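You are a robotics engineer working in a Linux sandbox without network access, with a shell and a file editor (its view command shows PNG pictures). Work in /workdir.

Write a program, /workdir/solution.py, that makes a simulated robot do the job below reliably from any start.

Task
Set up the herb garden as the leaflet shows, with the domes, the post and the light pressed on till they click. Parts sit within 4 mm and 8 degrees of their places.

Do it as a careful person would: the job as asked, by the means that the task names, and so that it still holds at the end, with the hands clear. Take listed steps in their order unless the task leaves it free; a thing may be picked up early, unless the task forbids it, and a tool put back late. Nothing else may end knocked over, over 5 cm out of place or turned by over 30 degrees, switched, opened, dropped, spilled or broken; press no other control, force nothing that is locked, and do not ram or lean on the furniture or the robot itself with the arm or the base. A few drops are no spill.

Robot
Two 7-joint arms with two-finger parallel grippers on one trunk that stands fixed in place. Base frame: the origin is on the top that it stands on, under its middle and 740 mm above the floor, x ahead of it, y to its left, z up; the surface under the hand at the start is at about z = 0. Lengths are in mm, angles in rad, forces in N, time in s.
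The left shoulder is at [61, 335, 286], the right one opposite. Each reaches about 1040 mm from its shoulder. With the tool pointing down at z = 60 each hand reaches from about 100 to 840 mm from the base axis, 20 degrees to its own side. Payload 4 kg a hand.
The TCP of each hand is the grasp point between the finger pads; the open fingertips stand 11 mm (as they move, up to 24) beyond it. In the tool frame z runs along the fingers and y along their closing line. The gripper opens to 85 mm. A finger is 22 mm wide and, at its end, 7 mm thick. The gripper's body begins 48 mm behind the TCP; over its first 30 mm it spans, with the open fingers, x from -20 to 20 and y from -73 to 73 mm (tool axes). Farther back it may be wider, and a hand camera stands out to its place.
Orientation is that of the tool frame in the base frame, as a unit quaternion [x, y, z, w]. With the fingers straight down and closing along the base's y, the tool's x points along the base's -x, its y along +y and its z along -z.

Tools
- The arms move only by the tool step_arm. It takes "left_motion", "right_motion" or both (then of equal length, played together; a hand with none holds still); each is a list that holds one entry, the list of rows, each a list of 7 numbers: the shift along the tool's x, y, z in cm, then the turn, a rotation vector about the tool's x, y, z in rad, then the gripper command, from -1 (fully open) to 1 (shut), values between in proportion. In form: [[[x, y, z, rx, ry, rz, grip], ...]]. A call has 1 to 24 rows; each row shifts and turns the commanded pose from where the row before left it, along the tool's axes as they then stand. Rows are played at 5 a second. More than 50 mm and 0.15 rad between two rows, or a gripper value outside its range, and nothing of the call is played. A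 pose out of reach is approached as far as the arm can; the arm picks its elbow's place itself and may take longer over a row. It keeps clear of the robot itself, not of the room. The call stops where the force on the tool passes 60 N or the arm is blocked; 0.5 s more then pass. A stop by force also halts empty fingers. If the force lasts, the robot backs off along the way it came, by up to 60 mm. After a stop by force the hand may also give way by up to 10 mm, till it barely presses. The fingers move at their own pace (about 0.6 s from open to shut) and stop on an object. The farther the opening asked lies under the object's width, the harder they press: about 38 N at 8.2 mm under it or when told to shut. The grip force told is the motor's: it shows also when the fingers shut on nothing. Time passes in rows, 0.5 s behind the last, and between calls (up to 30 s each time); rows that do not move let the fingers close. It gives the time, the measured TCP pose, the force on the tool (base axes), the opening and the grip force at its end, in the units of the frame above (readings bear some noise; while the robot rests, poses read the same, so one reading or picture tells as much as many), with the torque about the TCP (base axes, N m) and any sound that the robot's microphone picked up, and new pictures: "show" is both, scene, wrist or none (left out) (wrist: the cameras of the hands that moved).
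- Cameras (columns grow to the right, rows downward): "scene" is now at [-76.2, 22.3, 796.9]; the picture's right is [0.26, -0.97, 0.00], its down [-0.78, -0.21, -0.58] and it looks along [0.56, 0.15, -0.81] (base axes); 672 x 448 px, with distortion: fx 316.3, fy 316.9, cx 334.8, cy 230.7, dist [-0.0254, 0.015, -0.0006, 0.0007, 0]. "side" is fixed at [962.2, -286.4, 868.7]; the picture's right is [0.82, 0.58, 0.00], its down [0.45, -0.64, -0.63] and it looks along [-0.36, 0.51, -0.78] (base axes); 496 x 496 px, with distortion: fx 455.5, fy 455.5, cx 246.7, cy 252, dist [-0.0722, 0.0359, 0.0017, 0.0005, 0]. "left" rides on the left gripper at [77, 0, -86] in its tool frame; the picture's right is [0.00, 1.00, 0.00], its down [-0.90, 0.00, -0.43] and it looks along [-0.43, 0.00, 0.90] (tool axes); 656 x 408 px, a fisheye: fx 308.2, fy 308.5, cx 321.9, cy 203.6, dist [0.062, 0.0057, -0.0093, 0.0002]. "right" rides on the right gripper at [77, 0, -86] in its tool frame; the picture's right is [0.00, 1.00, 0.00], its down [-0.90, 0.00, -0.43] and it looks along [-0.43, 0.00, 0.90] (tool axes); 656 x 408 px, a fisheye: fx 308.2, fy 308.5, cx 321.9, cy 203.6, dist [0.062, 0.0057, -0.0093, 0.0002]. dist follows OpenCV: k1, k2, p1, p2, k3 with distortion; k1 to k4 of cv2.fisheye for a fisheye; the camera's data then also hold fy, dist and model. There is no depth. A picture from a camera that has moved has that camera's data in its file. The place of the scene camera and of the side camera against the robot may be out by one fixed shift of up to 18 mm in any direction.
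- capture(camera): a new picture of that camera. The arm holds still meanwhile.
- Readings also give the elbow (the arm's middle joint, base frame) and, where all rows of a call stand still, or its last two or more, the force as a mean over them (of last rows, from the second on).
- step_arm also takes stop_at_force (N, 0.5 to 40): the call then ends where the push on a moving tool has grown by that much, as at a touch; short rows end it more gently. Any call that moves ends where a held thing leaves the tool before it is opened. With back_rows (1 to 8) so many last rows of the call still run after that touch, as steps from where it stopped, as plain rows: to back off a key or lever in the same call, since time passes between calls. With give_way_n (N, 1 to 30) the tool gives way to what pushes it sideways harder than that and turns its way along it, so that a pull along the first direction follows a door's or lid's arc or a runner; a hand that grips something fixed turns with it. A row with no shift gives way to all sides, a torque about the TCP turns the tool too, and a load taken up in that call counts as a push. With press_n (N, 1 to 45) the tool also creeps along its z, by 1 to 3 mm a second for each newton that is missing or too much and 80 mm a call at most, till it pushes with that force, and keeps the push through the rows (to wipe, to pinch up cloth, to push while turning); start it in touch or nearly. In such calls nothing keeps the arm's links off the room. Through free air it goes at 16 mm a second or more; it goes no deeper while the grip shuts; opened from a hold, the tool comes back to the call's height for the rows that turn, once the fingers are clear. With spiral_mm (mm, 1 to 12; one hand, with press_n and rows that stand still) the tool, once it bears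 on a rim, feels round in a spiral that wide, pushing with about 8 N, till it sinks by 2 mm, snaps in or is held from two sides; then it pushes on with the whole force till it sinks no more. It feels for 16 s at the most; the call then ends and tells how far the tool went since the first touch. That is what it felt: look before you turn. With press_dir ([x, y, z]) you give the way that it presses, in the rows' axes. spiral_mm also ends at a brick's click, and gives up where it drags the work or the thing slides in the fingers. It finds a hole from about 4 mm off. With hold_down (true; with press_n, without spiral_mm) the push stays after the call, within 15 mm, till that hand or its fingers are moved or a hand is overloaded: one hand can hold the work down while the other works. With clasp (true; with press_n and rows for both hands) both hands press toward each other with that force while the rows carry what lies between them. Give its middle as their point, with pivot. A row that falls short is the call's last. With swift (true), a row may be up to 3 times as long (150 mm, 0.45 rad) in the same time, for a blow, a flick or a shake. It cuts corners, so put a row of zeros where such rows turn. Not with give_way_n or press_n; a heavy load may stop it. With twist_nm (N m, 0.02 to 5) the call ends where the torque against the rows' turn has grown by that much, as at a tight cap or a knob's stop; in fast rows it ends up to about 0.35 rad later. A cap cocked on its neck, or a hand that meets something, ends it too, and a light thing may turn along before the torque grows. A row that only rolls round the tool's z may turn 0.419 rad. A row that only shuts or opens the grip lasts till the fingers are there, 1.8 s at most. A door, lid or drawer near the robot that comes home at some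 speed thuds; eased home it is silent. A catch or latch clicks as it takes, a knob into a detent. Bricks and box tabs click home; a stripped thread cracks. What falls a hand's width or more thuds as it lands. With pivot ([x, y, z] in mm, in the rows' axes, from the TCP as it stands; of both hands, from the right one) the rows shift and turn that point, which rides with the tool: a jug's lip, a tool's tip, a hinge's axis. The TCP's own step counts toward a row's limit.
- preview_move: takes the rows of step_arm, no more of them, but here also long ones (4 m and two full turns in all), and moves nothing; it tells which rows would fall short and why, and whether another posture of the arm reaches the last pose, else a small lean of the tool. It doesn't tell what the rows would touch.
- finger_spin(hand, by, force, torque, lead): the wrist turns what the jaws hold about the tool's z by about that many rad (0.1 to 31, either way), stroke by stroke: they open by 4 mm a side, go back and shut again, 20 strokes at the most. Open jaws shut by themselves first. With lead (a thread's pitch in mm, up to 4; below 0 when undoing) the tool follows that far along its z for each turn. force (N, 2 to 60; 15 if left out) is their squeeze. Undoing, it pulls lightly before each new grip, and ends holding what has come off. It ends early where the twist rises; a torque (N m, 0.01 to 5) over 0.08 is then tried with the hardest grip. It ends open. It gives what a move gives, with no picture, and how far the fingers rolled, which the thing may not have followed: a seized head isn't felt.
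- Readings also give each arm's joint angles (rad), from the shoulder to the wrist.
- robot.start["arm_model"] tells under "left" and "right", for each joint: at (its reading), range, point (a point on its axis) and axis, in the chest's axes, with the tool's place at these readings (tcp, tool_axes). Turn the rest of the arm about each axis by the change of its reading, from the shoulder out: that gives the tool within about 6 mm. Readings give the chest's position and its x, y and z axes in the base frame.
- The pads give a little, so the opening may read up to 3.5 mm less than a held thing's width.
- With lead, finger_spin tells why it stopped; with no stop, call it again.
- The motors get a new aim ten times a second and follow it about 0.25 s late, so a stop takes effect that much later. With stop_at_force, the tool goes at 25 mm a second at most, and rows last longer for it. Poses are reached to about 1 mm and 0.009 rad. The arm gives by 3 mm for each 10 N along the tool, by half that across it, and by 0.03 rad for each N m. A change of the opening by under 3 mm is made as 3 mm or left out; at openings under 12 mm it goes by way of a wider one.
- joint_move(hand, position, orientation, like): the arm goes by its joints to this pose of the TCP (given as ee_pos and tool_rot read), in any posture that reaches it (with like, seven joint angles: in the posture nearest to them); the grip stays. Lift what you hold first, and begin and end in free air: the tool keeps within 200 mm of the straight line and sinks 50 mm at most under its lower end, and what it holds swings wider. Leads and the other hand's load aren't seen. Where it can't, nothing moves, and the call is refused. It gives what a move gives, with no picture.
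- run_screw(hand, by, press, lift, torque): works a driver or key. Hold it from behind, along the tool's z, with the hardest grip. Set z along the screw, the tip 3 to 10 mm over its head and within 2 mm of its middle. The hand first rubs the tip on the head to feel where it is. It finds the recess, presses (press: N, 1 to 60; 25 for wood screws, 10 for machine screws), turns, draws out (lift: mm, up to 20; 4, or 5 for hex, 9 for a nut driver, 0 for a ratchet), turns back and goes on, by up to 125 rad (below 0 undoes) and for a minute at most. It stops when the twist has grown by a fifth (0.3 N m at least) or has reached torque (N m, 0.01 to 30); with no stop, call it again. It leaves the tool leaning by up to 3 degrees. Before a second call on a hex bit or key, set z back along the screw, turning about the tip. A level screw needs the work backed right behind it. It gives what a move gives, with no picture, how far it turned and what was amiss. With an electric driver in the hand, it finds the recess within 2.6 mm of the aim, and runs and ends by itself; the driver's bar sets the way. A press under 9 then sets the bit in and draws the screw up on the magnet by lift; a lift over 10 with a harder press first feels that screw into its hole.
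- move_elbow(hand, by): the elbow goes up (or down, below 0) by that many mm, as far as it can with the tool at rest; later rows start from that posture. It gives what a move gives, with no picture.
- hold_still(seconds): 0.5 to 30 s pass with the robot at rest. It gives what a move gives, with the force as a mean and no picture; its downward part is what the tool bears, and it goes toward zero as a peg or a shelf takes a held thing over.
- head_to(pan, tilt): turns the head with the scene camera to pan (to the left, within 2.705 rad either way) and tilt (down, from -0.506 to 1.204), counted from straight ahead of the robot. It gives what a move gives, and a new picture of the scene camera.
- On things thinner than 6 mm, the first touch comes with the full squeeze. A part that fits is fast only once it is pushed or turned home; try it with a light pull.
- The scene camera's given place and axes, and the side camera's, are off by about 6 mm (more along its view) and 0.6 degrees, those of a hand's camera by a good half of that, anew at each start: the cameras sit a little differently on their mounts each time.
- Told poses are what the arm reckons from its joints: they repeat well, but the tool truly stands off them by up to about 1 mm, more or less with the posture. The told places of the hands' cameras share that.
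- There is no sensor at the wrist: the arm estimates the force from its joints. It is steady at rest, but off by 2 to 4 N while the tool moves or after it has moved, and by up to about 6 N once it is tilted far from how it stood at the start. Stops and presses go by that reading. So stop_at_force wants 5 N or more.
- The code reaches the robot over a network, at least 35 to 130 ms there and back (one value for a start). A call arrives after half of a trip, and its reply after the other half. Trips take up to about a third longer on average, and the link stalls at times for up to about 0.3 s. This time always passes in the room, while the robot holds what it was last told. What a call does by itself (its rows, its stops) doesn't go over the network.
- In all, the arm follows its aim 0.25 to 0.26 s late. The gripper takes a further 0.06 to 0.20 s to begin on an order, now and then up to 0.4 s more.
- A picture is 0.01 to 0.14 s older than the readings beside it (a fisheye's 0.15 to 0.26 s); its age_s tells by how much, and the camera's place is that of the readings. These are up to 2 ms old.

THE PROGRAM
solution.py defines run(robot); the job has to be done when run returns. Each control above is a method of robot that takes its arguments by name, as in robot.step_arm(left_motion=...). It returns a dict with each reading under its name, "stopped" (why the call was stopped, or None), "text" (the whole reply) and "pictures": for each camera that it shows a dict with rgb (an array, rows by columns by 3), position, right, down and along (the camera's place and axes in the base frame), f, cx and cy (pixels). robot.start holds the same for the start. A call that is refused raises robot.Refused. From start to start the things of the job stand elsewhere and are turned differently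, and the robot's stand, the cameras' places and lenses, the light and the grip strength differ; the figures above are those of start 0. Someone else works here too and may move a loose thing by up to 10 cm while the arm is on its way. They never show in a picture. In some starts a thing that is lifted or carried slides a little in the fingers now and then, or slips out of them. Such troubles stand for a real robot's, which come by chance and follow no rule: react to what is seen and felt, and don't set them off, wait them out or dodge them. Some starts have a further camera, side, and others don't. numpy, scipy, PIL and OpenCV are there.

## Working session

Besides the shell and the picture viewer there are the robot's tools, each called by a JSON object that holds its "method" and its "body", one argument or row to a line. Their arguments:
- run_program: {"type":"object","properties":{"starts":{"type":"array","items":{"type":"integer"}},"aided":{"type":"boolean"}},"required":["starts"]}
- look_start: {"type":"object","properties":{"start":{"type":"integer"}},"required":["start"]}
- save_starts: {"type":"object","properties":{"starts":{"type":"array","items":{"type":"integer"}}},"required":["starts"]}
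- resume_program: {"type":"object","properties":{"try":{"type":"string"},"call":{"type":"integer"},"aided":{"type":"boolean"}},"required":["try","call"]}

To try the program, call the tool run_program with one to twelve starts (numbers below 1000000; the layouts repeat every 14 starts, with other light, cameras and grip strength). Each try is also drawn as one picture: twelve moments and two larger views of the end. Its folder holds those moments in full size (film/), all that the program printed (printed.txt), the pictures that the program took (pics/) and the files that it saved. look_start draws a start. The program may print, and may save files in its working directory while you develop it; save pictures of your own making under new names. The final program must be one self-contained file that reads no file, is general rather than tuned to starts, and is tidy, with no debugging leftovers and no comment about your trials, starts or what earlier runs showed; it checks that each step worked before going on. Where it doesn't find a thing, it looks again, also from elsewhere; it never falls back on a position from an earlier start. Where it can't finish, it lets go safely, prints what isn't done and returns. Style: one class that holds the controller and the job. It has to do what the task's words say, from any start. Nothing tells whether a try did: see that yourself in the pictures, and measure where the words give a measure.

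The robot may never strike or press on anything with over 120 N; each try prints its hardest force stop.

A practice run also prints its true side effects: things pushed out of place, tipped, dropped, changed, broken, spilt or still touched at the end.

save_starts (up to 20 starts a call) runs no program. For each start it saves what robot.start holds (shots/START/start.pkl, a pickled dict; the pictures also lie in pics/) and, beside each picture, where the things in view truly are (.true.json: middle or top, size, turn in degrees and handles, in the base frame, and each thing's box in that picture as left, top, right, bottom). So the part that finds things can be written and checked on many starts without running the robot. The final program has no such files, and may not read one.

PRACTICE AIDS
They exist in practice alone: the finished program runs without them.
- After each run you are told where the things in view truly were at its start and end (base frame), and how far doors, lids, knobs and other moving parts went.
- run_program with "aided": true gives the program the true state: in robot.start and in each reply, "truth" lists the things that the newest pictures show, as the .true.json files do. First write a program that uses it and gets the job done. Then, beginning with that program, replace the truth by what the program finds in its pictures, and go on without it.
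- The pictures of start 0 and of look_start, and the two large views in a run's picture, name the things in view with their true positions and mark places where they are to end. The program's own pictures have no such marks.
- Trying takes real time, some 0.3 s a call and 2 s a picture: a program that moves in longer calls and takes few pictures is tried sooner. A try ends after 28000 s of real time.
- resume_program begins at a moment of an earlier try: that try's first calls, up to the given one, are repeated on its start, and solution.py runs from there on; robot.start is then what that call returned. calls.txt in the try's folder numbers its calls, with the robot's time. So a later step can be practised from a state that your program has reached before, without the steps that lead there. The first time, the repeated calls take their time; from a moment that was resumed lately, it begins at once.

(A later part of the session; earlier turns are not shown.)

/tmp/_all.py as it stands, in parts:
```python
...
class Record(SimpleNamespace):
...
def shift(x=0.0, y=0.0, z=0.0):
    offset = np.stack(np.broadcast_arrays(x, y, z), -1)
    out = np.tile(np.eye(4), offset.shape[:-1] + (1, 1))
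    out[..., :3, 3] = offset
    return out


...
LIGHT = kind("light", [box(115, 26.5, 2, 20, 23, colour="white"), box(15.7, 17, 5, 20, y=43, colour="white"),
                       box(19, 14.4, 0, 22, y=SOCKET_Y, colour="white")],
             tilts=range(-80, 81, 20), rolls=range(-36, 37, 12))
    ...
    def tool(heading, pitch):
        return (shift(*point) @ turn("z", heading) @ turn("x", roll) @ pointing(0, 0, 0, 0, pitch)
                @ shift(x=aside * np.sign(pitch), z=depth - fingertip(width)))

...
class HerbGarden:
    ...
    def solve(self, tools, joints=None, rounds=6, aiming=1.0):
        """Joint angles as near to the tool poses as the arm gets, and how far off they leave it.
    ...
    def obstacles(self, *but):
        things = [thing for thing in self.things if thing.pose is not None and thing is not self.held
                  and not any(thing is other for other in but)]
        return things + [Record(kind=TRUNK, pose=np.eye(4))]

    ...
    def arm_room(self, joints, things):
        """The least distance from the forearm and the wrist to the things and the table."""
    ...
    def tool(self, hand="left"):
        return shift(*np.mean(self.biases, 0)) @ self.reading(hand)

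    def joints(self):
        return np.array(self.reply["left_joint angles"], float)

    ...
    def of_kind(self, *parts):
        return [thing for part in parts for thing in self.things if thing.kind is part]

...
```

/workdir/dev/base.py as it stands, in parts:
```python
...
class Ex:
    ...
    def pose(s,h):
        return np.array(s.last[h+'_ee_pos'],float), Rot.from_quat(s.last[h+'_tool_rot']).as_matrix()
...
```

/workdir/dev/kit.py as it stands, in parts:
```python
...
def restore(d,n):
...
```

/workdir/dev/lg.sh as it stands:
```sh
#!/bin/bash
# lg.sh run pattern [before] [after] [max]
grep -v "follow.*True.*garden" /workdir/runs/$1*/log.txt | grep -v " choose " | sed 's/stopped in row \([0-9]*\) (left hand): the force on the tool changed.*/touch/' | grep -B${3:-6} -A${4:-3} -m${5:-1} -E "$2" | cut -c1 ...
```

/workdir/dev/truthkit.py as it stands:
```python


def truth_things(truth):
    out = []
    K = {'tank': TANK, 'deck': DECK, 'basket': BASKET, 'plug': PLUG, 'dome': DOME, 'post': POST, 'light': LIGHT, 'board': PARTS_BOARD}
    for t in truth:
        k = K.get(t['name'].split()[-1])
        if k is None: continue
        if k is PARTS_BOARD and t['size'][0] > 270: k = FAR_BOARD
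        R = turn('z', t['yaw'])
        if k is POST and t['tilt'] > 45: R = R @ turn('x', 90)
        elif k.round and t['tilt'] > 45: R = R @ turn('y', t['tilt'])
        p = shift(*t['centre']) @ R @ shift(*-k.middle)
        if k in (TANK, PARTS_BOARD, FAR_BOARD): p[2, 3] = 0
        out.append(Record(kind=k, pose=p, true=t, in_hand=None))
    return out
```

{"method": "run_program", "body": {
  "starts": [80,81,82,83,84,85,86],
  "aided": true
}}

```text
start 80: the program ran to its end; ended at 619 s after 421 calls; force stops 0; side effects: none; picture: runs/033_start80/film.png
truly, at the start (base frame, mm): herb garden tank middle [526.0, 233.0, 39.0], turned 90.0 degrees; grow deck middle [753.0, 180.0, 22.0], turned -76.0 degrees; grow basket middle [377.0, 320.0, 36.0], turned -39.0 degrees; peat plug middle [276.0, 316.0, 38.0], turned -166.0 degrees; grow basket middle [351.0, 194.0, 36.0], turned 178.0 degrees; peat plug middle [351.0, 246.0, 38.0], turned -92.0 degrees; grow basket middle [348.0, 104.0, 36.0], turned 178.0 degrees; peat plug middle [276.0, 107.0, 38.0], turned 178.0 degrees; grow dome middle [215.0, 364.0, 21.0], turned -68.0 degrees; grow dome middle [211.0, 199.0, 25.0], turned 178.0 degrees; grow dome middle [208.0, 109.0, 25.0], turned 178.0 degrees; lamp post middle [154.0, 202.0, 24.0], turned -2.0 degrees; grow light middle [940.0, 276.0, 21.0], turned -26.0 degrees; herb garden parts board middle [257.0, 198.0, 12.0], turned 178.0 degrees; herb garden leaflet middle [642.0, -105.0, 133.0], turned -178.0 degrees
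truly, at the end (base frame, mm): herb garden tank middle [526.0, 233.0, 39.0], turned 90.0 degrees; grow deck middle [541.0, 233.0, 84.0], turned -90.0 degrees; grow basket middle [543.0, 317.0, 69.0], turned -97.0 degrees; peat plug middle [542.0, 232.0, 74.0], turned 140.0 degrees; grow basket middle [542.0, 232.0, 69.0], turned 166.0 degrees; peat plug middle [541.0, 318.0, 74.0], turned -77.0 degrees; grow basket middle [541.0, 147.0, 69.0], turned 166.0 degrees; peat plug middle [541.0, 146.0, 74.0], turned -145.0 degrees; grow dome middle [543.0, 317.0, 101.0], turned -158.0 degrees; grow dome middle [542.0, 232.0, 101.0], turned 152.0 degrees; grow dome middle [541.0, 147.0, 101.0], turned -160.0 degrees; lamp post middle [469.0, 233.0, 150.0], turned 90.0 degrees; grow light middle [511.0, 233.0, 242.0], turned 89.0 degrees; herb garden leaflet middle [642.0, -105.0, 133.0], turned -178.0 degrees
The herb garden is set up. | sim 619 real 606

start 81: the program ran to its end; ended at 763 s after 469 calls; force stops 0; side effects: none; picture: runs/033_start81/film.png
truly, at the start (base frame, mm): herb garden tank middle [607.0, 170.0, 39.0], turned 87.0 degrees; grow deck middle [800.0, 183.0, 22.0], turned 86.0 degrees; grow basket middle [300.0, 376.0, 19.0], turned 139.0 degrees; peat plug middle [158.0, 323.0, 38.0], turned 15.0 degrees; grow basket middle [396.0, 220.0, 36.0], turned -14.0 degrees; peat plug middle [221.0, 174.0, 38.0], turned 26.0 degrees; grow basket middle [393.0, 139.0, 36.0], turned 78.0 degrees; peat plug middle [302.0, 103.0, 38.0], turned -179.0 degrees; grow dome middle [229.0, 281.0, 25.0], turned -179.0 degrees; grow dome middle [401.0, 348.0, 20.0], turned 24.0 degrees; grow dome middle [234.0, 101.0, 25.0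], turned -179.0 degrees; lamp post middle [174.0, 190.0, 24.0], turned 1.0 degrees; grow light middle [1018.0, 181.0, 19.0], turned -28.0 degrees; herb garden leaflet middle [619.0, -96.0, 133.0], turned -176.0 degrees; herb garden parts board middle [278.0, 193.0, 12.0], turned -179.0 degrees
truly, at the end (base frame, mm): herb garden tank middle [607.0, 170.0, 39.0], turned 87.0 degrees; grow deck middle [623.0, 169.0, 84.0], turned 87.0 degrees; grow basket middle [620.0, 84.0, 69.0], turned -50.0 degrees; peat plug middle [628.0, 255.0, 74.0], turned -99.0 degrees; grow basket middle [624.0, 170.0, 69.0], turned -51.0 degrees; peat plug middle [618.0, 84.0, 74.0], turned 116.0 degrees; grow basket middle [629.0, 255.0, 69.0], turned 58.0 degrees; peat plug middle [623.0, 170.0, 74.0], turned -143.0 degrees; grow dome middle [624.0, 170.0, 101.0], turned -85.0 degrees; grow dome middle [620.0, 84.0, 101.0], turned -48.0 degrees; grow dome middle [629.0, 255.0, 101.0], turned -56.0 degrees; lamp post middle [550.0, 172.0, 150.0], turned 87.0 degrees; grow light middle [592.0, 170.0, 242.0], turned 86.0 degrees; herb garden leaflet middle [619.0, -96.0, 133.0], turned -176.0 degrees
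Setback: stopped in row 4 (left hand): the held thing left the tool; the commanded pose is now the measured on
The herb garden is set up. | sim 762 real 784

start 82: the program ran to its end; ended at 632 s after 440 calls; force stops 0; side effects: none; picture: runs/033_start82/film.png
truly, at the start (base frame, mm): herb garden tank middle [575.0, 172.0, 39.0], turned -180.0 degrees; grow deck middle [807.0, 215.0, 22.0], turned -95.0 degrees; grow basket middle [360.0, 273.0, 36.0], turned 73.0 degrees; peat plug middle [435.0, 376.0, 12.0], turned 139.0 degrees; grow basket middle [369.0, 202.0, 36.0], turned -180.0 degrees; peat plug middle [297.0, 202.0, 38.0], turned -180.0 degrees; grow basket middle [393.0, 109.0, 36.0], turned -13.0 degrees; peat plug middle [297.0, 112.0, 38.0], turned -180.0 degrees; grow dome middle [248.0, 349.0, 25.0], turned 89.0 degrees; grow dome middle [160.0, 44.0, 21.0], turned -162.0 degrees; grow dome middle [229.0, 112.0, 25.0], turned -180.0 degrees; lamp post middle [171.0, 202.0, 24.0], turned 0.0 degrees; grow light middle [1024.0, 210.0, 21.0], turned -168.0 degrees; herb garden leaflet middle [599.0, -94.0, 133.0], turned -178.0 degrees; herb garden parts board middle [275.0, 202.0, 12.0], turned -180.0 degrees
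truly, at the end (base frame, mm): herb garden tank middle [575.0, 172.0, 39.0], turned -180.0 degrees; grow deck middle [575.0, 188.0, 84.0], turned 180.0 degrees; grow basket middle [489.0, 188.0, 69.0], turned 70.0 degrees; peat plug middle [661.0, 187.0, 74.0], turned 2.0 degrees; grow basket middle [574.0, 187.0, 69.0], turned -169.0 degrees; peat plug middle [489.0, 188.0, 74.0], turned -171.0 degrees; grow basket middle [660.0, 187.0, 69.0], turned 8.0 degrees; peat plug middle [573.0, 188.0, 74.0], turned -143.0 degrees; grow dome middle [660.0, 187.0, 101.0], turned -72.0 degrees; grow dome middle [574.0, 187.0, 101.0], turned -81.0 degrees; grow dome middle [489.0, 188.0, 101.0], turned -99.0 degrees; lamp post middle [575.0, 115.0, 150.0], turned -180.0 degrees; grow light middle [575.0, 157.0, 242.0], turned -180.0 degrees; herb garden leaflet middle [599.0, -94.0, 133.0], turned -178.0 degrees
The herb garden is set up. | sim 632 real 626

start 83: the program ran to its end; ended at 702 s after 446 calls; force stops 0; side effects: none; picture: runs/033_start83/film.png
truly, at the start (base frame, mm): herb garden tank middle [583.0, 170.0, 39.0], turned 75.0 degrees; grow deck middle [856.0, 199.0, 22.0], turned -89.0 degrees; grow basket middle [368.0, 282.0, 36.0], turned 36.0 degrees; peat plug middle [272.0, 320.0, 38.0], turned -168.0 degrees; grow basket middle [352.0, 193.0, 36.0], turned -179.0 degrees; peat plug middle [238.0, 241.0, 38.0], turned 69.0 degrees; grow basket middle [354.0, 103.0, 36.0], turned -179.0 degrees; peat plug middle [282.0, 102.0, 38.0], turned -179.0 degrees; grow dome middle [220.0, 158.0, 25.0], turned -50.0 degrees; grow dome middle [154.0, 355.0, 21.0], turned 160.0 degrees; grow dome middle [192.0, 34.0,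 23.0], turned 13.0 degrees; lamp post middle [154.0, 190.0, 24.0], turned 1.0 degrees; grow light middle [1008.0, 201.0, 21.0], turned -89.0 degrees; herb garden leaflet middle [601.0, -101.0, 133.0], turned -179.0 degrees; herb garden parts board middle [258.0, 191.0, 12.0], turned -179.0 degrees
truly, at the end (base frame, mm): herb garden tank middle [583.0, 170.0, 39.0], turned 75.0 degrees; grow deck middle [600.0, 166.0, 84.0], turned -105.0 degrees; grow basket middle [600.0, 165.0, 69.0], turned -33.0 degrees; peat plug middle [577.0, 83.0, 74.0], turned -128.0 degrees; grow basket middle [622.0, 248.0, 69.0], turned -115.0 degrees; peat plug middle [623.0, 249.0, 74.0], turned 28.0 degrees; grow basket middle [578.0, 83.0, 69.0], turned 139.0 degrees; peat plug middle [599.0, 165.0, 74.0], turned -147.0 degrees; grow dome middle [578.0, 83.0, 101.0], turned 14.0 degrees; grow dome middle [600.0, 165.0, 101.0], turned -22.0 degrees; grow dome middle [622.0, 248.0, 101.0], turned 139.0 degrees; lamp post middle [529.0, 185.0, 150.0], turned 75.0 degrees; grow light middle [569.0, 174.0, 242.0], turned 75.0 degrees; herb garden leaflet middle [601.0, -101.0, 133.0], turned -179.0 degrees
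The herb garden is set up. | sim 702 real 658

start 84: the program ran to its end; ended at 648 s after 440 calls; force stops 0; side effects: none; picture: runs/033_start84/film.png
truly, at the start (base frame, mm): herb garden tank middle [552.0, 225.0, 39.0], turned -87.0 degrees; grow deck middle [743.0, 197.0, 22.0], turned -90.0 degrees; grow basket middle [229.0, 276.0, 36.0], turned 82.0 degrees; peat plug middle [422.0, 280.0, 12.0], turned 127.0 degrees; grow basket middle [357.0, 200.0, 36.0], turned 180.0 degrees; peat plug middle [393.0, 364.0, 28.0], turned 73.0 degrees; grow basket middle [372.0, 127.0, 36.0], turned 44.0 degrees; peat plug middle [284.0, 111.0, 38.0], turned 180.0 degrees; grow dome middle [284.0, 346.0, 25.0], turned 97.0 degrees; grow dome middle [217.0, 201.0, 25.0], turned 180.0 degrees; grow dome middle [216.0, 111.0, 25.0], turned 180.0 degrees; lamp post middle [159.0, 201.0, 24.0], turned 0.0 degrees; grow light middle [958.0, 198.0, 21.0], turned 4.0 degrees; herb garden leaflet middle [594.0, -105.0, 133.0], turned 172.0 degrees; herb garden parts board middle [263.0, 201.0, 12.0], turned 180.0 degrees
truly, at the end (base frame, mm): herb garden tank middle [552.0, 225.0, 39.0], turned -86.0 degrees; grow deck middle [536.0, 224.0, 84.0], turned -86.0 degrees; grow basket middle [530.0, 310.0, 69.0], turned 167.0 degrees; peat plug middle [530.0, 312.0, 74.0], turned 106.0 degrees; grow basket middle [536.0, 224.0, 69.0], turned 142.0 degrees; peat plug middle [536.0, 224.0, 74.0], turned 69.0 degrees; grow basket middle [541.0, 139.0, 69.0], turned 23.0 degrees; peat plug middle [542.0, 138.0, 74.0], turned -169.0 degrees; grow dome middle [530.0, 310.0, 101.0], turned -137.0 degrees; grow dome middle [536.0, 224.0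, 101.0], turned 142.0 degrees; grow dome middle [541.0, 139.0, 101.0], turned -171.0 degrees; lamp post middle [608.0, 229.0, 150.0], turned -86.0 degrees; grow light middle [566.0, 226.0, 241.0], turned -86.0 degrees; herb garden leaflet middle [594.0, -105.0, 133.0], turned 172.0 degrees
The herb garden is set up. | sim 648 real 615

start 85: the program ran to its end; ended at 660 s after 426 calls; force stops 0; side effects: none; picture: runs/033_start85/film.png
truly, at the start (base frame, mm): herb garden tank middle [561.0, 208.0, 39.0], turned 103.0 degrees; grow deck middle [806.0, 264.0, 22.0], turned -95.0 degrees; grow basket middle [394.0, 325.0, 36.0], turned -95.0 degrees; peat plug middle [292.0, 293.0, 38.0], turned 104.0 degrees; grow basket middle [406.0, 214.0, 36.0], turned -74.0 degrees; peat plug middle [323.0, 202.0, 38.0], turned 179.0 degrees; grow basket middle [393.0, 110.0, 36.0], turned 179.0 degrees; peat plug middle [321.0, 112.0, 38.0], turned 179.0 degrees; grow dome middle [303.0, 362.0, 22.0], turned 119.0 degrees; grow dome middle [255.0, 204.0, 25.0], turned 179.0 degrees; grow dome middle [253.0, 114.0, 25.0], turned 179.0 degrees; lamp post middle [197.0, 205.0, 24.0], turned -1.0 degrees; grow light middle [968.0, 175.0, 21.0], turned 82.0 degrees; herb garden leaflet middle [512.0, -104.0, 133.0], turned -173.0 degrees; herb garden parts board middle [301.0, 203.0, 12.0], turned 179.0 degrees
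truly, at the end (base frame, mm): herb garden tank middle [559.0, 208.0, 39.0], turned 102.0 degrees; grow deck middle [575.0, 211.0, 84.0], turned -78.0 degrees; grow basket middle [575.0, 210.0, 69.0], turned -141.0 degrees; peat plug middle [575.0, 211.0, 74.0], turned 65.0 degrees; grow basket middle [593.0, 129.0, 69.0], turned -100.0 degrees; peat plug middle [558.0, 293.0, 74.0], turned -169.0 degrees; grow basket middle [558.0, 294.0, 69.0], turned 120.0 degrees; peat plug middle [593.0, 129.0, 74.0], turned -141.0 degrees; grow dome middle [558.0, 294.0, 101.0], turned 119.0 degrees; grow dome middle [575.0, 210.0, 101.0], turned -177.0 degrees; grow dome middle [593.0, 129.0, 101.0], turned -177.0 degrees; lamp post middle [504.0, 196.0, 150.0], turned 102.0 degrees; grow light middle [545.0, 205.0, 242.0], turned 102.0 degrees; herb garden leaflet middle [512.0, -104.0, 133.0], turned -173.0 degrees
Setback: moved: basket
The herb garden is set up. | sim 660 real 663

start 86: the program ran to its end; ended at 632 s after 420 calls; force stops 0; side effects: none; picture: runs/033_start86/film.png
truly, at the start (base frame, mm): herb garden tank middle [596.0, 244.0, 39.0], turned 61.0 degrees; grow deck middle [824.0, 213.0, 22.0], turned -92.0 degrees; grow basket middle [190.0, 348.0, 36.0], turned 127.0 degrees; peat plug middle [297.0, 292.0, 38.0], turned 180.0 degrees; grow basket middle [240.0, 127.0, 36.0], turned -43.0 degrees; peat plug middle [297.0, 202.0, 38.0], turned 180.0 degrees; grow basket middle [348.0, 121.0, 36.0], turned 89.0 degrees; peat plug middle [236.0, 268.0, 38.0], turned -84.0 degrees; grow dome middle [271.0, 348.0, 25.0], turned -176.0 degrees; grow dome middle [229.0, 202.0, 25.0], turned -180.0 degrees; grow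 dome middle [421.0, 118.0, 21.0], turned -92.0 degrees; lamp post middle [171.0, 202.0, 24.0], turned 0.0 degrees; grow light middle [997.0, 172.0, 21.0], turned 100.0 degrees; herb garden leaflet middle [541.0, -102.0, 133.0], turned 169.0 degrees; herb garden parts board middle [275.0, 202.0, 12.0], turned 180.0 degrees
truly, at the end (base frame, mm): herb garden tank middle [596.0, 244.0, 39.0], turned 61.0 degrees; grow deck middle [610.0, 236.0, 84.0], turned -119.0 degrees; grow basket middle [569.0, 162.0, 69.0], turned -12.0 degrees; peat plug middle [569.0, 161.0, 74.0], turned -166.0 degrees; grow basket middle [611.0, 236.0, 69.0], turned 33.0 degrees; peat plug middle [654.0, 310.0, 74.0], turned -152.0 degrees; grow basket middle [653.0, 310.0, 69.0], turned 152.0 degrees; peat plug middle [612.0, 236.0, 74.0], turned -145.0 degrees; grow dome middle [611.0, 236.0, 101.0], turned -94.0 degrees; grow dome middle [569.0, 162.0, 101.0], turned -101.0 degrees; grow dome middle [653.0, 310.0, 101.0], turned -48.0 degrees; lamp post middle [546.0, 272.0, 150.0], turned 61.0 degrees; grow light middle [583.0, 251.0, 242.0], turned 60.0 degrees; herb garden leaflet middle [541.0, -102.0, 133.0], turned 169.0 degrees
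The herb garden is set up. | sim 632 real 594
```

```bash
cd /workdir; W=200 dev/lg.sh 033_start85 "Setback" 6 8 1; echo; W=200 dev/lg.sh 033_start81 "Setback" 5 10 1; grep -h "Setback" runs/03[23]*/log.txt | cut -c1-70 | sort | uniq -c; grep -h "PRESS" runs/03[23]*/log.txt | wc -l
```

```text
 128.5   follow v17 True agree 0.84->0.86/136 moved [ 0.1 -0.1 -0.6] 0.6 deck at [578.3 212.   83. ] tilt 0.6 yaw 103.3 | err [-0.1 -0.4 -1.1] true tilt 0 yaw -77
 147.9   follow v20 True agree 0.78->0.80/597 moved [ 0.6  0.1 -0. ] 0.1 tank at [563.  208.4  39. ] tilt 0.0 yaw 103.3 | err [ 0.6  0.  -0. ] true tilt 0 yaw 103
 147.9 garden tank 0.74/219 deck 0.83/378
 147.9 FETCH basket at [394.5 111.1  36. ] tilt 0.0 yaw 54.2 | err [ 0.1  0.7 -0. ] true tilt 0 yaw 179 grip at [ 0.  -0.  67.1] lean 0 head -36 w 43.5
 158.1   follow v21 True agree 0.78->0.82/63 moved [-0.1 -1.   0.1] 0.0 basket at [394.4 110.2  36.1] tilt 0.0 yaw 54.2 | err [-0.  -0.2  0. ] true tilt 0 yaw 179
 161.2   follow v22 False agree 0.19->0.19/70 moved [0. 0. 0.] 0.0 basket at [394.4 110.2  36.1] tilt 0.0 yaw 54.2 | err [ 29.  -51.2   0. ] true tilt 0 yaw 172
Setback: moved: basket
 191.5   follow v26 False agree 0.17->0.17/106 moved [0. 0. 0.] 0.0 basket at [598.4 128.5  69. ] tilt 0.0 yaw 103.2 | err [190.9 -85.8  33. ] true tilt 0 yaw -74
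 191.5   follow v26 False agree 0.18->0.18/78 moved [0. 0. 0.] 0.0 basket at [578.8 212.3  69. ] tilt 0.0 yaw 103.2 | err [171.3  -2.1  33. ] true tilt 0 yaw -74
 191.5   follow v26 False agree 0.16->0.16/48 moved [0. 0. 0.] 0.0 basket at [559.2 296.   69. ] tilt 0.0 yaw 103.2 | err [163.8 -29.4  33. ] true tilt 0 yaw -95
 191.5   follow v26 False agree 0.12->0.12/172 moved [0. 0. 0.] 0.0 basket at [394.4 110.2  36.1] tilt 0.0 yaw 54.2 | err [ 29.  -51.2   0. ] true tilt 0 yaw 172
 191.5 find_missing 4 views up to v26 True ['basket at [366.  161.6  36. ] tilt 0.0 yaw 33.7 | err [ 0.5  0.2 -0. ] true tilt 0 yaw 172']
 191.5 FETCH basket at [408.  214.8  36. ] tilt 0.0 yaw 81.6 | err [ 0.6  0.4 -0. ] true tilt 0 yaw -74 grip at [ 0.  -0.  67.1] lean 0 head -8 w 43.5
 201.1   follow v27 True agree 0.80->0.81/63 moved [ 0.3 -0.6  0. ] 0.0 basket at [408.4 214.2  36. ] tilt 0.0 yaw 81.6 | err [ 0.9 -0.2 -0. ] true tilt 0 yaw -74
 204.2   follow v28 True agree 0.79->0.79/71 moved [-0.4 -0.  -0. ] 0.0 basket at [408.  214.1  36. ] tilt 0.0 yaw 81.6 | err [ 0.5 -0.3 -0. ] true tilt 0 yaw -74

  64.8    leaflet at [619.7 -97.  134. ] tilt 0.0 yaw 4.2 | err [ 0.2 -1.6  1. ] true tilt 0 yaw -176
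  64.8 FETCH deck at [800.2 183.   21.5] tilt 0.0 yaw -93.5 | err [-0.3 -0.7 -0.5] true tilt 0 yaw 86 grip at [-43.   -3.5  38.3] lean 8 head -4 w 5.0
 100.5   follow v12 True agree 0.76->0.82/138 moved [ 0.9 -0.   0.1] 0.1 deck at [801.1 182.9  21.6] tilt 0.1 yaw -93.4 | err [ 0.6 -0.7 -0.5] true tilt 0 yaw 86
 104.0   follow v13 True agree 0.68->0.69/139 moved [-0.5  0.3  0.1] 0.2 deck at [800.6 183.3  21.7] tilt 0.2 yaw -93.5 | err [ 0.1 -0.4 -0.4] true tilt 0 yaw 86
 108.8      {} [799.9 226.1  94.6] F [-0.4  1.5 -0.6] w 0.0 stopped in row 4 (left hand): the held thing left the tool; the commanded pose is now the  
Setback: stopped in row 4 (left hand): the held thing left the tool; the commanded pose is now the measured one
 135.7   follow v17 False agree 0.33->0.33/346 moved [0. 0. 0.] 0.0 deck at [623.5 169.9  83.5] tilt 0.0 yaw 87.1 | err [-177.   -12.8   61.5] true tilt 0 yaw 86
 135.7   follow v17 False agree 0.22->0.22/476 moved [0. 0. 0.] 0.0 deck at [800.4 183.   68.2] tilt 0.4 yaw -93.7 | err [-0.1  0.3 46.2] true tilt 0 yaw 86
 135.7 find_missing 4 views up to v17 True ['deck at [799.9 183.2  21.5] tilt 0.0 yaw 86.3 | err [-0.6  0.5 -0.6] true tilt 0 yaw 86']
 135.7 FETCH deck at [799.9 183.2  21.5] tilt 0.0 yaw 86.3 | err [-0.6  0.5 -0.6] true tilt 0 yaw 86 grip at [-43.    6.9  39.1] lean 16 head -4 w 5.0
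 171.4   follow v18 True agree 0.81->0.82/126 moved [0.5 0.1 0.1] 0.2 deck at [800.4 183.2  21.6] tilt 0.1 yaw 86.5 | err [-0.1  0.6 -0.4] true tilt 0 yaw 86
 174.7   follow v19 True agree 0.83->0.83/122 moved [-0.2  0.2  0.1] 0.0 deck at [800.2 183.4  21.7] tilt 0.1 yaw 86.5 | err [-0.3  0.8 -0.3] true tilt 0 yaw 86
 180.5   in hand v20 agree 0.85/122 w 4.9 [-0.6  0.  -0.5] [-0.3  0.3 -0.1] deck at [800.1 183.2  66.3] tilt 0.4 yaw 86.5 | err [-0.4  0.5  0.3] true tilt 0 yaw 87
 180.5 INSERT deck 0 lean 16 head -3
 184.5   in hand v21 agree 0.80/122 w 4.9 [ 0.1 -0.1 -0.1] [-0.1 -0.1 -0.1] deck at [623. 170. 118.] tilt 0.2 yaw 87.3 | err [-0.5  1.3  0. ] true tilt 0 yaw 87
 184.5   follow v21 None agree 0.00->0.00/0 moved [0. 0. 0.] 0.0 garden
      1 Setback: moved: basket
      1 Setback: stopped in row 4 (left hand): the arm was blocked; the comman
      1 Setback: stopped in row 4 (left hand): the held thing left the tool; t
      2 Setback: the basket slipped out
      1 Setback: the dome doesn't click
      1 Setback: the dome has shifted
      1 Setback: the tank has shifted
6
```

```bash
cd /workdir; grep -l "was blocked" runs/0[23]*/log.txt; grep -h -B3 "was blocked;" runs/0[23]*/log.txt | grep -v "^Setback\|follow\|^--" | cut -c1-170; sed -n '/15[5-9]\.[0-9] s\|16[0-5]\.[0-9] s/p' runs/032_start79/calls.txt | cut -c1-200 | head -20; head -3 runs/032_start79/calls.txt
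```

```text
runs/025_start13/log.txt
runs/025_start9/log.txt
runs/028_start51/log.txt
runs/029_start55/log.txt
runs/031_start69/log.txt
runs/032_start79/log.txt
 184.5 FETCH light at [1009.7  200.7   21. ] tilt 0.0 yaw -89.1 | err [ 0.   0.4 -0. ] true tilt 0 yaw -89 grip at [-0.  54.1 24.7] lean 56 head 1 w 38.0
 204.8      {} [1024.1  200.4   46. ] F [ 2.2  1.5 -4.5] w 37.9  stopped in row 4 (left hand): the arm was blocked; the commanded pose is now the measured  
 142.6 FETCH light at [1011.2  240.8   21. ] tilt 0.0 yaw -99.3 | err [-0.3  0.7 -0. ] true tilt 0 yaw -99 grip at [-0.  54.1 24.7] lean 56 head -9 w 38.0
 165.8      {} [1024.4  236.7   46.5] F [-1.6 -0.3 -2.2] w 38.0  stopped in row 4 (left hand): the arm was blocked; the commanded pose is now the measured  
 153.0 FETCH light at [1012.3  238.7   21. ] tilt 0.0 yaw -99.2 | err [-0.4  0.5 -0. ] true tilt 0 yaw -99 grip at [-0.  54.1 24.7] lean 56 head -9 w 38.0
 171.1      {} [1028.2  234.8   45.1] F [-1.3  1.   0.2] w 38.0  stopped in row 4 (left hand): the arm was blocked; the commanded pose is now the measured  
 139.5 FETCH light at [1007.4  197.7   21. ] tilt 0.0 yaw -89.2 | err [-0.6 -0.8 -0. ] true tilt 0 yaw -89 grip at [-0.  54.1 24.7] lean 56 head 1 w 38.0
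 158.2      {} [1022.9  199.8   46.8] F [ 3.3 -3.1  1.1] w 38.1  stopped in row 4 (left hand): the arm was blocked; the commanded pose is now the measured  
 138.5 FETCH light at [1009.1  202.    21. ] tilt 0.0 yaw -89.1 | err [-0.6  0.2 -0. ] true tilt 0 yaw -89 grip at [-0.  54.1 24.7] lean 56 head 1 w 38.0
 157.8      {} [1024.2  203.7   43. ] F [1.1 0.2 0.4] w 38.0 stopped in row 4 (left hand): the arm was blocked; the commanded pose is now the measured  
 138.0 FETCH light at [1012.1  241.2   21. ] tilt 0.0 yaw -99.3 | err [-0.1  0.1 -0. ] true tilt 0 yaw -99 grip at [-0.  54.1 24.7] lean 56 head -9 w 38.0
 159.5      {} [1026.9  237.8   47.9] F [-0.1 -1.4 -1.3] w 38.1 stopped in row 4 (left hand): the arm was blocked; the commanded pose is now the measured  
83 155.2 s step_arm
84 156.0 s step_arm
85 157.6 s step_arm
86 159.5 s step_arm
87 161.1 s hold_still
88 161.9 s step_arm
89 164.3 s step_arm
1 1.0 s step_arm
2 3.5 s step_arm
3 8.6 s step_arm
```

```bash
cd /workdir; cat > /tmp/a.py <<'EOF'
exec(open('/workdir/dev/kit.py').read())
g,v,r=restore('runs/032_start79',22)
print(g.joints(), g.reply['left_elbow'], g.tool()[:3,3]); print(g.limits)
light=g.of_kind(LIGHT)[0]; goal=light.pose@g.grip.tool
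T=shift(z=np.arange(0,46,11.25))@goal
j,m=g.solve(T,g.joints(),12); print(j,m); print(g.arm_room(j,g.obstacles(light)[:-1]))
j,m=g.solve(T); print(j,m)
g,v,r=restore('runs/032_start79',21);print(g.joints(), g.reply['left_elbow'])
g,v,r=restore('runs/032_start79',23);print(g.joints(), g.reply['left_elbow'])
EOF
python /tmp/a.py; ls runs/032_start79/film
```

```text
[ 0.1   1.43  0.12  0.55 -0.68  0.23  0.62] [475.1, 296.0, 344.9] [1016.    240.08   47.28]
[[-3.05 -2.2  -3.05  0.03 -3.05 -2.04 -3.05]
 [ 3.05  2.2   3.05  2.53  3.05  2.04  3.05]]
[[ 0.11  1.55  0.29  0.31 -0.67  0.35  0.43]
 [ 0.11  1.52  0.29  0.33 -0.67  0.35  0.43]
 [ 0.11  1.5   0.29  0.35 -0.67  0.36  0.43]
 [ 0.11  1.48  0.3   0.36 -0.67  0.37  0.43]
 [ 0.12  1.46  0.3   0.37 -0.67  0.38  0.43]] [0. 0. 0. 0. 0.]
[30. 30. 30. 30. 30.]
[[ 0.07  1.55 -0.02  0.3  -0.23  0.32  0.28]
 [ 0.07  1.53 -0.02  0.32 -0.22  0.33  0.28]
 [ 0.07  1.5  -0.01  0.34 -0.22  0.33  0.27]
 [ 0.07  1.48 -0.01  0.35 -0.21  0.34  0.27]
 [ 0.07  1.46 -0.01  0.36 -0.21  0.35  0.26]] [0. 0. 0. 0. 0.]
[ 0.05  1.31 -0.04  0.78 -0.67  0.09  0.75] [466.0, 314.0, 394.0]
[-0.01  1.07 -0.22  1.44 -0.31 -0.34  0.46] [427.0, 339.8, 491.1]
00_0s.png
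01_24s.png
02_49s.png
03_106s.png
04_134s.png
05_175s.png
06_221s.png
07_279s.png
08_348s.png
09_436s.png
10_539s.png
11_647s.png
```

{"method": "run_program", "body": {
  "starts": [87,88,89,90,91,92,93,94],
  "aided": true
}}

```text
start 87: the program ran to its end; ended at 632 s after 426 calls; force stops 0; side effects: none; picture: runs/034_start87/film.png
truly, at the start (base frame, mm): herb garden tank middle [574.0, 232.0, 39.0], turned 1.0 degrees; grow deck middle [809.0, 170.0, 22.0], turned -90.0 degrees; grow basket middle [378.0, 325.0, 36.0], turned 13.0 degrees; peat plug middle [224.0, 363.0, 28.0], turned -168.0 degrees; grow basket middle [369.0, 202.0, 36.0], turned -180.0 degrees; peat plug middle [317.0, 334.0, 38.0], turned 8.0 degrees; grow basket middle [441.0, 99.0, 19.0], turned 79.0 degrees; peat plug middle [164.0, 60.0, 38.0], turned 170.0 degrees; grow dome middle [229.0, 292.0, 25.0], turned -180.0 degrees; grow dome middle [229.0, 202.0, 25.0], turned -180.0 degrees; grow dome middle [229.0, 112.0, 25.0], turned -180.0 degrees; lamp post middle [171.0, 202.0, 24.0], turned 0.0 degrees; grow light middle [1029.0, 162.0, 20.0], turned 8.0 degrees; herb garden leaflet middle [583.0, -106.0, 133.0], turned 177.0 degrees; herb garden parts board middle [275.0, 202.0, 12.0], turned -180.0 degrees
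truly, at the end (base frame, mm): herb garden tank middle [574.0, 232.0, 39.0], turned 1.0 degrees; grow deck middle [574.0, 216.0, 84.0], turned -179.0 degrees; grow basket middle [658.0, 217.0, 69.0], turned -3.0 degrees; peat plug middle [573.0, 217.0, 74.0], turned 91.0 degrees; grow basket middle [573.0, 215.0, 69.0], turned -168.0 degrees; peat plug middle [488.0, 214.0, 74.0], turned -15.0 degrees; grow basket middle [489.0, 214.0, 69.0], turned 97.0 degrees; peat plug middle [659.0, 217.0, 74.0], turned -136.0 degrees; grow dome middle [658.0, 217.0, 101.0], turned 53.0 degrees; grow dome middle [489.0, 214.0, 101.0], turned -129.0 degrees; grow dome middle [573.0, 215.0, 101.0], turned -128.0 degrees; lamp post middle [572.0, 289.0, 150.0], turned 1.0 degrees; grow light middle [573.0, 247.0, 242.0], turned 1.0 degrees; herb garden leaflet middle [583.0, -106.0, 133.0], turned 177.0 degrees
The herb garden is set up. | sim 632 real 623

start 88: the program ran to its end; ended at 1073 s after 647 calls; force stops 0; side effects: none; picture: runs/034_start88/film.png
truly, at the start (base frame, mm): herb garden tank middle [577.0, 220.0, 39.0], turned 77.0 degrees; grow deck middle [830.0, 183.0, 22.0], turned -93.0 degrees; grow basket middle [235.0, 127.0, 36.0], turned 26.0 degrees; peat plug middle [312.0, 283.0, 38.0], turned 175.0 degrees; grow basket middle [459.0, 189.0, 20.0], turned -75.0 degrees; peat plug middle [201.0, 345.0, 38.0], turned -169.0 degrees; grow basket middle [402.0, 104.0, 36.0], turned 171.0 degrees; peat plug middle [295.0, 104.0, 38.0], turned 175.0 degrees; grow dome middle [402.0, 348.0, 21.0], turned -63.0 degrees; grow dome middle [244.0, 214.0, 25.0], turned 33.0 degrees; grow dome middle [189.0, 46.0, 23.0], turned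 -32.0 degrees; lamp post middle [178.0, 205.0, 24.0], turned -5.0 degrees; grow light middle [983.0, 167.0, 21.0], turned -92.0 degrees; herb garden leaflet middle [522.0, -92.0, 133.0], turned 178.0 degrees; herb garden parts board middle [281.0, 195.0, 12.0], turned 175.0 degrees
truly, at the end (base frame, mm): herb garden tank middle [577.0, 220.0, 39.0], turned 77.0 degrees; grow deck middle [593.0, 216.0, 84.0], turned -103.0 degrees; grow basket middle [613.0, 299.0, 69.0], turned 126.0 degrees; peat plug middle [575.0, 133.0, 74.0], turned 103.0 degrees; grow basket middle [594.0, 216.0, 69.0], turned 126.0 degrees; peat plug middle [594.0, 216.0, 74.0], turned 96.0 degrees; grow basket middle [575.0, 134.0, 69.0], turned 133.0 degrees; peat plug middle [613.0, 300.0, 74.0], turned -137.0 degrees; grow dome middle [613.0, 299.0, 101.0], turned -56.0 degrees; grow dome middle [575.0, 134.0, 101.0], turned 130.0 degrees; grow dome middle [594.0, 216.0, 101.0], turned -88.0 degrees; lamp post middle [522.0, 232.0, 150.0], turned 77.0 degrees; grow light middle [563.0, 223.0, 241.0], turned 77.0 degrees; herb garden leaflet middle [522.0, -92.0, 133.0], turned 178.0 degrees
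Setback: stopped in row 6 (left hand): the held thing left the tool; the commanded pose is now the measured on
Setback: the basket doesn't go in
Setback: the basket doesn't go in
Setback: the basket didn't stay
Setback: the plug doesn't go in
Setback: the plug doesn't go in
Setback: the plug didn't stay
Setback: moved: dome
The herb garden is set up. | sim 1073 real 1067

start 89: the program ran to its end; ended at 582 s after 412 calls; force stops 0; side effects: none; picture: runs/034_start89/film.png
truly, at the start (base frame, mm): herb garden tank middle [553.0, 207.0, 39.0], turned -88.0 degrees; grow deck middle [733.0, 196.0, 22.0], turned -94.0 degrees; grow basket middle [342.0, 330.0, 36.0], turned -81.0 degrees; peat plug middle [279.0, 284.0, 38.0], turned -177.0 degrees; grow basket middle [356.0, 197.0, 36.0], turned -177.0 degrees; peat plug middle [215.0, 337.0, 38.0], turned 103.0 degrees; grow basket middle [360.0, 107.0, 36.0], turned -177.0 degrees; peat plug middle [288.0, 104.0, 38.0], turned -177.0 degrees; grow dome middle [211.0, 280.0, 25.0], turned -177.0 degrees; grow dome middle [238.0, 204.0, 25.0], turned 158.0 degrees; grow dome middle [192.0, 47.0, 25.0], turned 4.0 degrees; lamp post middle [158.0, 188.0, 24.0], turned 3.0 degrees; grow light middle [885.0, 185.0, 21.0], turned -94.0 degrees; herb garden leaflet middle [598.0, -101.0, 133.0], turned 174.0 degrees; herb garden parts board middle [262.0, 193.0, 12.0], turned -177.0 degrees
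truly, at the end (base frame, mm): herb garden tank middle [553.0, 207.0, 39.0], turned -88.0 degrees; grow deck middle [537.0, 206.0, 84.0], turned -88.0 degrees; grow basket middle [537.0, 206.0, 69.0], turned -143.0 degrees; peat plug middle [541.0, 120.0, 74.0], turned -157.0 degrees; grow basket middle [540.0, 121.0, 69.0], turned 173.0 degrees; peat plug middle [535.0, 292.0, 74.0], turned 32.0 degrees; grow basket middle [535.0, 291.0, 69.0], turned 170.0 degrees; peat plug middle [538.0, 206.0, 74.0], turned -142.0 degrees; grow dome middle [537.0, 206.0, 101.0], turned 100.0 degrees; grow dome middle [535.0, 291.0, 101.0], turned 74.0 degrees; grow dome middle [540.0, 121.0, 101.0], turned 29.0 degrees; lamp post middle [610.0, 209.0, 150.0], turned -88.0 degrees; grow light middle [568.0, 208.0, 242.0], turned -88.0 degrees; herb garden leaflet middle [598.0, -101.0, 133.0], turned 174.0 degrees
The herb garden is set up. | sim 582 real 601

start 90: the program ran to its end; ended at 673 s after 451 calls; force stops 0; side effects: none; picture: runs/034_start90/film.png
truly, at the start (base frame, mm): herb garden tank middle [586.0, 164.0, 39.0], turned -80.0 degrees; grow deck middle [791.0, 199.0, 22.0], turned 76.0 degrees; grow basket middle [453.0, 327.0, 19.0], turned 38.0 degrees; peat plug middle [212.0, 332.0, 38.0], turned -5.0 degrees; grow basket middle [364.0, 207.0, 36.0], turned 178.0 degrees; peat plug middle [218.0, 281.0, 38.0], turned 135.0 degrees; grow basket middle [456.0, 119.0, 20.0], turned -126.0 degrees; peat plug middle [343.0, 142.0, 38.0], turned -16.0 degrees; grow dome middle [275.0, 368.0, 22.0], turned -148.0 degrees; grow dome middle [225.0, 212.0, 25.0], turned 178.0 degrees; grow dome middle [222.0, 122.0, 25.0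], turned 178.0 degrees; lamp post middle [167.0, 213.0, 24.0], turned -2.0 degrees; grow light middle [990.0, 143.0, 21.0], turned -74.0 degrees; herb garden leaflet middle [574.0, -103.0, 133.0], turned 179.0 degrees; herb garden parts board middle [270.0, 210.0, 12.0], turned 178.0 degrees
truly, at the end (base frame, mm): herb garden tank middle [586.0, 164.0, 39.0], turned -80.0 degrees; grow deck middle [571.0, 160.0, 84.0], turned 100.0 degrees; grow basket middle [556.0, 243.0, 69.0], turned -37.0 degrees; peat plug middle [556.0, 244.0, 74.0], turned -177.0 degrees; grow basket middle [571.0, 160.0, 69.0], turned 149.0 degrees; peat plug middle [571.0, 160.0, 74.0], turned 61.0 degrees; grow basket middle [585.0, 78.0, 69.0], turned -139.0 degrees; peat plug middle [586.0, 79.0, 74.0], turned 22.0 degrees; grow dome middle [571.0, 160.0, 101.0], turned 133.0 degrees; grow dome middle [556.0, 243.0, 101.0], turned 132.0 degrees; grow dome middle [585.0, 78.0, 101.0], turned 144.0 degrees; lamp post middle [642.0, 174.0, 150.0], turned -80.0 degrees; grow light middle [601.0, 166.0, 242.0], turned -80.0 degrees; herb garden leaflet middle [574.0, -103.0, 133.0], turned 179.0 degrees
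The herb garden is set up. | sim 673 real 637

start 91: the program ran to its end; ended at 827 s after 512 calls; force stops 0; side effects: none; picture: runs/034_start91/film.png
truly, at the start (base frame, mm): herb garden tank middle [591.0, 218.0, 39.0], turned 99.0 degrees; grow deck middle [812.0, 189.0, 22.0], turned -78.0 degrees; grow basket middle [384.0, 300.0, 36.0], turned 100.0 degrees; peat plug middle [231.0, 289.0, 38.0], turned -8.0 degrees; grow basket middle [394.0, 222.0, 36.0], turned 141.0 degrees; peat plug middle [305.0, 197.0, 38.0], turned 175.0 degrees; grow basket middle [371.0, 145.0, 36.0], turned 170.0 degrees; peat plug middle [316.0, 362.0, 28.0], turned -108.0 degrees; grow dome middle [194.0, 365.0, 23.0], turned 137.0 degrees; grow dome middle [235.0, 176.0, 25.0], turned -77.0 degrees; grow dome middle [145.0, 59.0, 20.0], turned 104.0 degrees; lamp post middle [180.0, 209.0, 24.0], turned -5.0 degrees; grow light middle [1012.0, 204.0, 23.0], turned 132.0 degrees; herb garden leaflet middle [517.0, -100.0, 133.0], turned 178.0 degrees; herb garden parts board middle [283.0, 199.0, 12.0], turned 175.0 degrees
truly, at the end (base frame, mm): herb garden tank middle [591.0, 218.0, 39.0], turned 99.0 degrees; grow deck middle [607.0, 220.0, 84.0], turned -81.0 degrees; grow basket middle [595.0, 305.0, 69.0], turned 53.0 degrees; peat plug middle [607.0, 219.0, 74.0], turned 105.0 degrees; grow basket middle [620.0, 135.0, 69.0], turned 113.0 degrees; peat plug middle [619.0, 135.0, 74.0], turned -176.0 degrees; grow basket middle [607.0, 220.0, 69.0], turned 148.0 degrees; peat plug middle [595.0, 305.0, 74.0], turned -138.0 degrees; grow dome middle [595.0, 305.0, 101.0], turned 144.0 degrees; grow dome middle [607.0,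 220.0, 101.0], turned -138.0 degrees; grow dome middle [620.0, 135.0, 101.0], turned 91.0 degrees; lamp post middle [535.0, 209.0, 150.0], turned 99.0 degrees; grow light middle [576.0, 215.0, 242.0], turned 98.0 degrees; herb garden leaflet middle [517.0, -100.0, 133.0], turned 178.0 degrees
Setback: stopped in row 4 (left hand): the held thing left the tool; the commanded pose is now the measured on
Setback: moved: plug
The herb garden is set up. | sim 827 real 945

start 92: the program ran to its end; ended at 629 s after 426 calls; force stops 0; side effects: none; picture: runs/034_start92/film.png
truly, at the start (base frame, mm): herb garden tank middle [558.0, 177.0, 39.0], turned -83.0 degrees; grow deck middle [821.0, 218.0, 22.0], turned -91.0 degrees; grow basket middle [352.0, 302.0, 36.0], turned 71.0 degrees; peat plug middle [187.0, 364.0, 28.0], turned -5.0 degrees; grow basket middle [369.0, 202.0, 36.0], turned -180.0 degrees; peat plug middle [297.0, 202.0, 38.0], turned -180.0 degrees; grow basket middle [394.0, 104.0, 36.0], turned -120.0 degrees; peat plug middle [327.0, 120.0, 38.0], turned 179.0 degrees; grow dome middle [248.0, 329.0, 25.0], turned 20.0 degrees; grow dome middle [229.0, 202.0, 25.0], turned -180.0 degrees; grow dome middle [229.0, 112.0, 25.0], turned -180.0 degrees; lamp post middle [171.0, 202.0, 24.0], turned 0.0 degrees; grow light middle [1027.0, 222.0, 21.0], turned -165.0 degrees; herb garden leaflet middle [586.0, -89.0, 133.0], turned -178.0 degrees; herb garden parts board middle [275.0, 202.0, 12.0], turned -180.0 degrees
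truly, at the end (base frame, mm): herb garden tank middle [558.0, 177.0, 39.0], turned -83.0 degrees; grow deck middle [542.0, 175.0, 84.0], turned -83.0 degrees; grow basket middle [543.0, 175.0, 69.0], turned 20.0 degrees; peat plug middle [543.0, 174.0, 74.0], turned 78.0 degrees; grow basket middle [554.0, 90.0, 69.0], turned 153.0 degrees; peat plug middle [553.0, 91.0, 74.0], turned 152.0 degrees; grow basket middle [532.0, 259.0, 69.0], turned -136.0 degrees; peat plug middle [533.0, 258.0, 74.0], turned -119.0 degrees; grow dome middle [532.0, 259.0, 101.0], turned -43.0 degrees; grow dome middle [543.0, 175.0, 101.0], turned -94.0 degrees; grow dome middle [554.0, 90.0, 101.0], turned 148.0 degrees; lamp post middle [614.0, 184.0, 150.0], turned -83.0 degrees; grow light middle [572.0, 178.0, 242.0], turned -82.0 degrees; herb garden leaflet middle [586.0, -89.0, 133.0], turned -178.0 degrees
The herb garden is set up. | sim 629 real 635

start 93: the program ran to its end; ended at 657 s after 452 calls; force stops 0; side effects: none; picture: runs/034_start93/film.png
truly, at the start (base frame, mm): herb garden tank middle [571.0, 224.0, 39.0], turned -55.0 degrees; grow deck middle [802.0, 230.0, 22.0], turned -92.0 degrees; grow basket middle [325.0, 310.0, 36.0], turned -65.0 degrees; peat plug middle [230.0, 282.0, 38.0], turned -177.0 degrees; grow basket middle [362.0, 196.0, 36.0], turned -180.0 degrees; peat plug middle [290.0, 195.0, 38.0], turned -180.0 degrees; grow basket middle [363.0, 106.0, 36.0], turned -180.0 degrees; peat plug middle [155.0, 59.0, 38.0], turned 43.0 degrees; grow dome middle [213.0, 359.0, 21.0], turned 127.0 degrees; grow dome middle [222.0, 195.0, 25.0], turned -180.0 degrees; grow dome middle [223.0, 105.0, 25.0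], turned -180.0 degrees; lamp post middle [164.0, 194.0, 24.0], turned 0.0 degrees; grow light middle [1013.0, 240.0, 21.0], turned -99.0 degrees; herb garden leaflet middle [487.0, -90.0, 133.0], turned 175.0 degrees; herb garden parts board middle [268.0, 195.0, 12.0], turned -180.0 degrees
truly, at the end (base frame, mm): herb garden tank middle [572.0, 223.0, 39.0], turned -55.0 degrees; grow deck middle [558.0, 215.0, 84.0], turned -55.0 degrees; grow basket middle [558.0, 216.0, 69.0], turned -80.0 degrees; peat plug middle [509.0, 282.0, 74.0], turned 150.0 degrees; grow basket middle [606.0, 144.0, 69.0], turned 180.0 degrees; peat plug middle [559.0, 217.0, 74.0], turned -155.0 degrees; grow basket middle [510.0, 283.0, 69.0], turned -174.0 degrees; peat plug middle [607.0, 145.0, 74.0], turned 77.0 degrees; grow dome middle [510.0, 283.0, 101.0], turned 48.0 degrees; grow dome middle [558.0, 216.0, 101.0], turned -66.0 degrees; grow dome middle [606.0, 144.0, 101.0], turned -141.0 degrees; lamp post middle [618.0, 256.0, 150.0], turned -55.0 degrees; grow light middle [584.0, 232.0, 242.0], turned -56.0 degrees; herb garden leaflet middle [487.0, -90.0, 133.0], turned 175.0 degrees
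Setback: stopped in row 4 (left hand): the arm was blocked; the commanded pose is now the measured one
Setback: the dome doesn't go in
The herb garden is set up. | sim 656 real 660

start 94: the program ran to its end; ended at 613 s after 412 calls; force stops 0; side effects: none; picture: runs/034_start94/film.png
truly, at the start (base frame, mm): herb garden tank middle [526.0, 233.0, 39.0], turned 90.0 degrees; grow deck middle [753.0, 180.0, 22.0], turned -76.0 degrees; grow basket middle [377.0, 320.0, 36.0], turned -39.0 degrees; peat plug middle [276.0, 316.0, 38.0], turned -166.0 degrees; grow basket middle [351.0, 194.0, 36.0], turned 178.0 degrees; peat plug middle [351.0, 246.0, 38.0], turned -92.0 degrees; grow basket middle [348.0, 104.0, 36.0], turned 178.0 degrees; peat plug middle [276.0, 107.0, 38.0], turned 178.0 degrees; grow dome middle [215.0, 364.0, 21.0], turned -68.0 degrees; grow dome middle [212.0, 199.0, 25.0], turned 178.0 degrees; grow dome middle [208.0, 109.0, 25.0], turned 178.0 degrees; lamp post middle [154.0, 202.0, 24.0], turned -2.0 degrees; grow light middle [940.0, 276.0, 21.0], turned -26.0 degrees; herb garden parts board middle [258.0, 198.0, 12.0], turned 178.0 degrees; herb garden leaflet middle [642.0, -105.0, 133.0], turned -178.0 degrees
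truly, at the end (base frame, mm): herb garden tank middle [526.0, 233.0, 39.0], turned 90.0 degrees; grow deck middle [542.0, 233.0, 84.0], turned -90.0 degrees; grow basket middle [543.0, 319.0, 69.0], turned -103.0 degrees; peat plug middle [545.0, 149.0, 74.0], turned -127.0 degrees; grow basket middle [543.0, 233.0, 69.0], turned 163.0 degrees; peat plug middle [543.0, 319.0, 74.0], turned -76.0 degrees; grow basket middle [543.0, 149.0, 69.0], turned 152.0 degrees; peat plug middle [543.0, 233.0, 74.0], turned -158.0 degrees; grow dome middle [543.0, 149.0, 101.0], turned 171.0 degrees; grow dome middle [543.0, 233.0, 101.0], turned 138.0 degrees; grow dome middle [543.0, 319.0, 101.0], turned 139.0 degrees; lamp post middle [469.0, 233.0, 150.0], turned 91.0 degrees; grow light middle [511.0, 233.0, 242.0], turned 90.0 degrees; herb garden leaflet middle [642.0, -105.0, 133.0], turned -178.0 degrees
Setback: no clear way for the arm
The herb garden is set up. | sim 613 real 629
```

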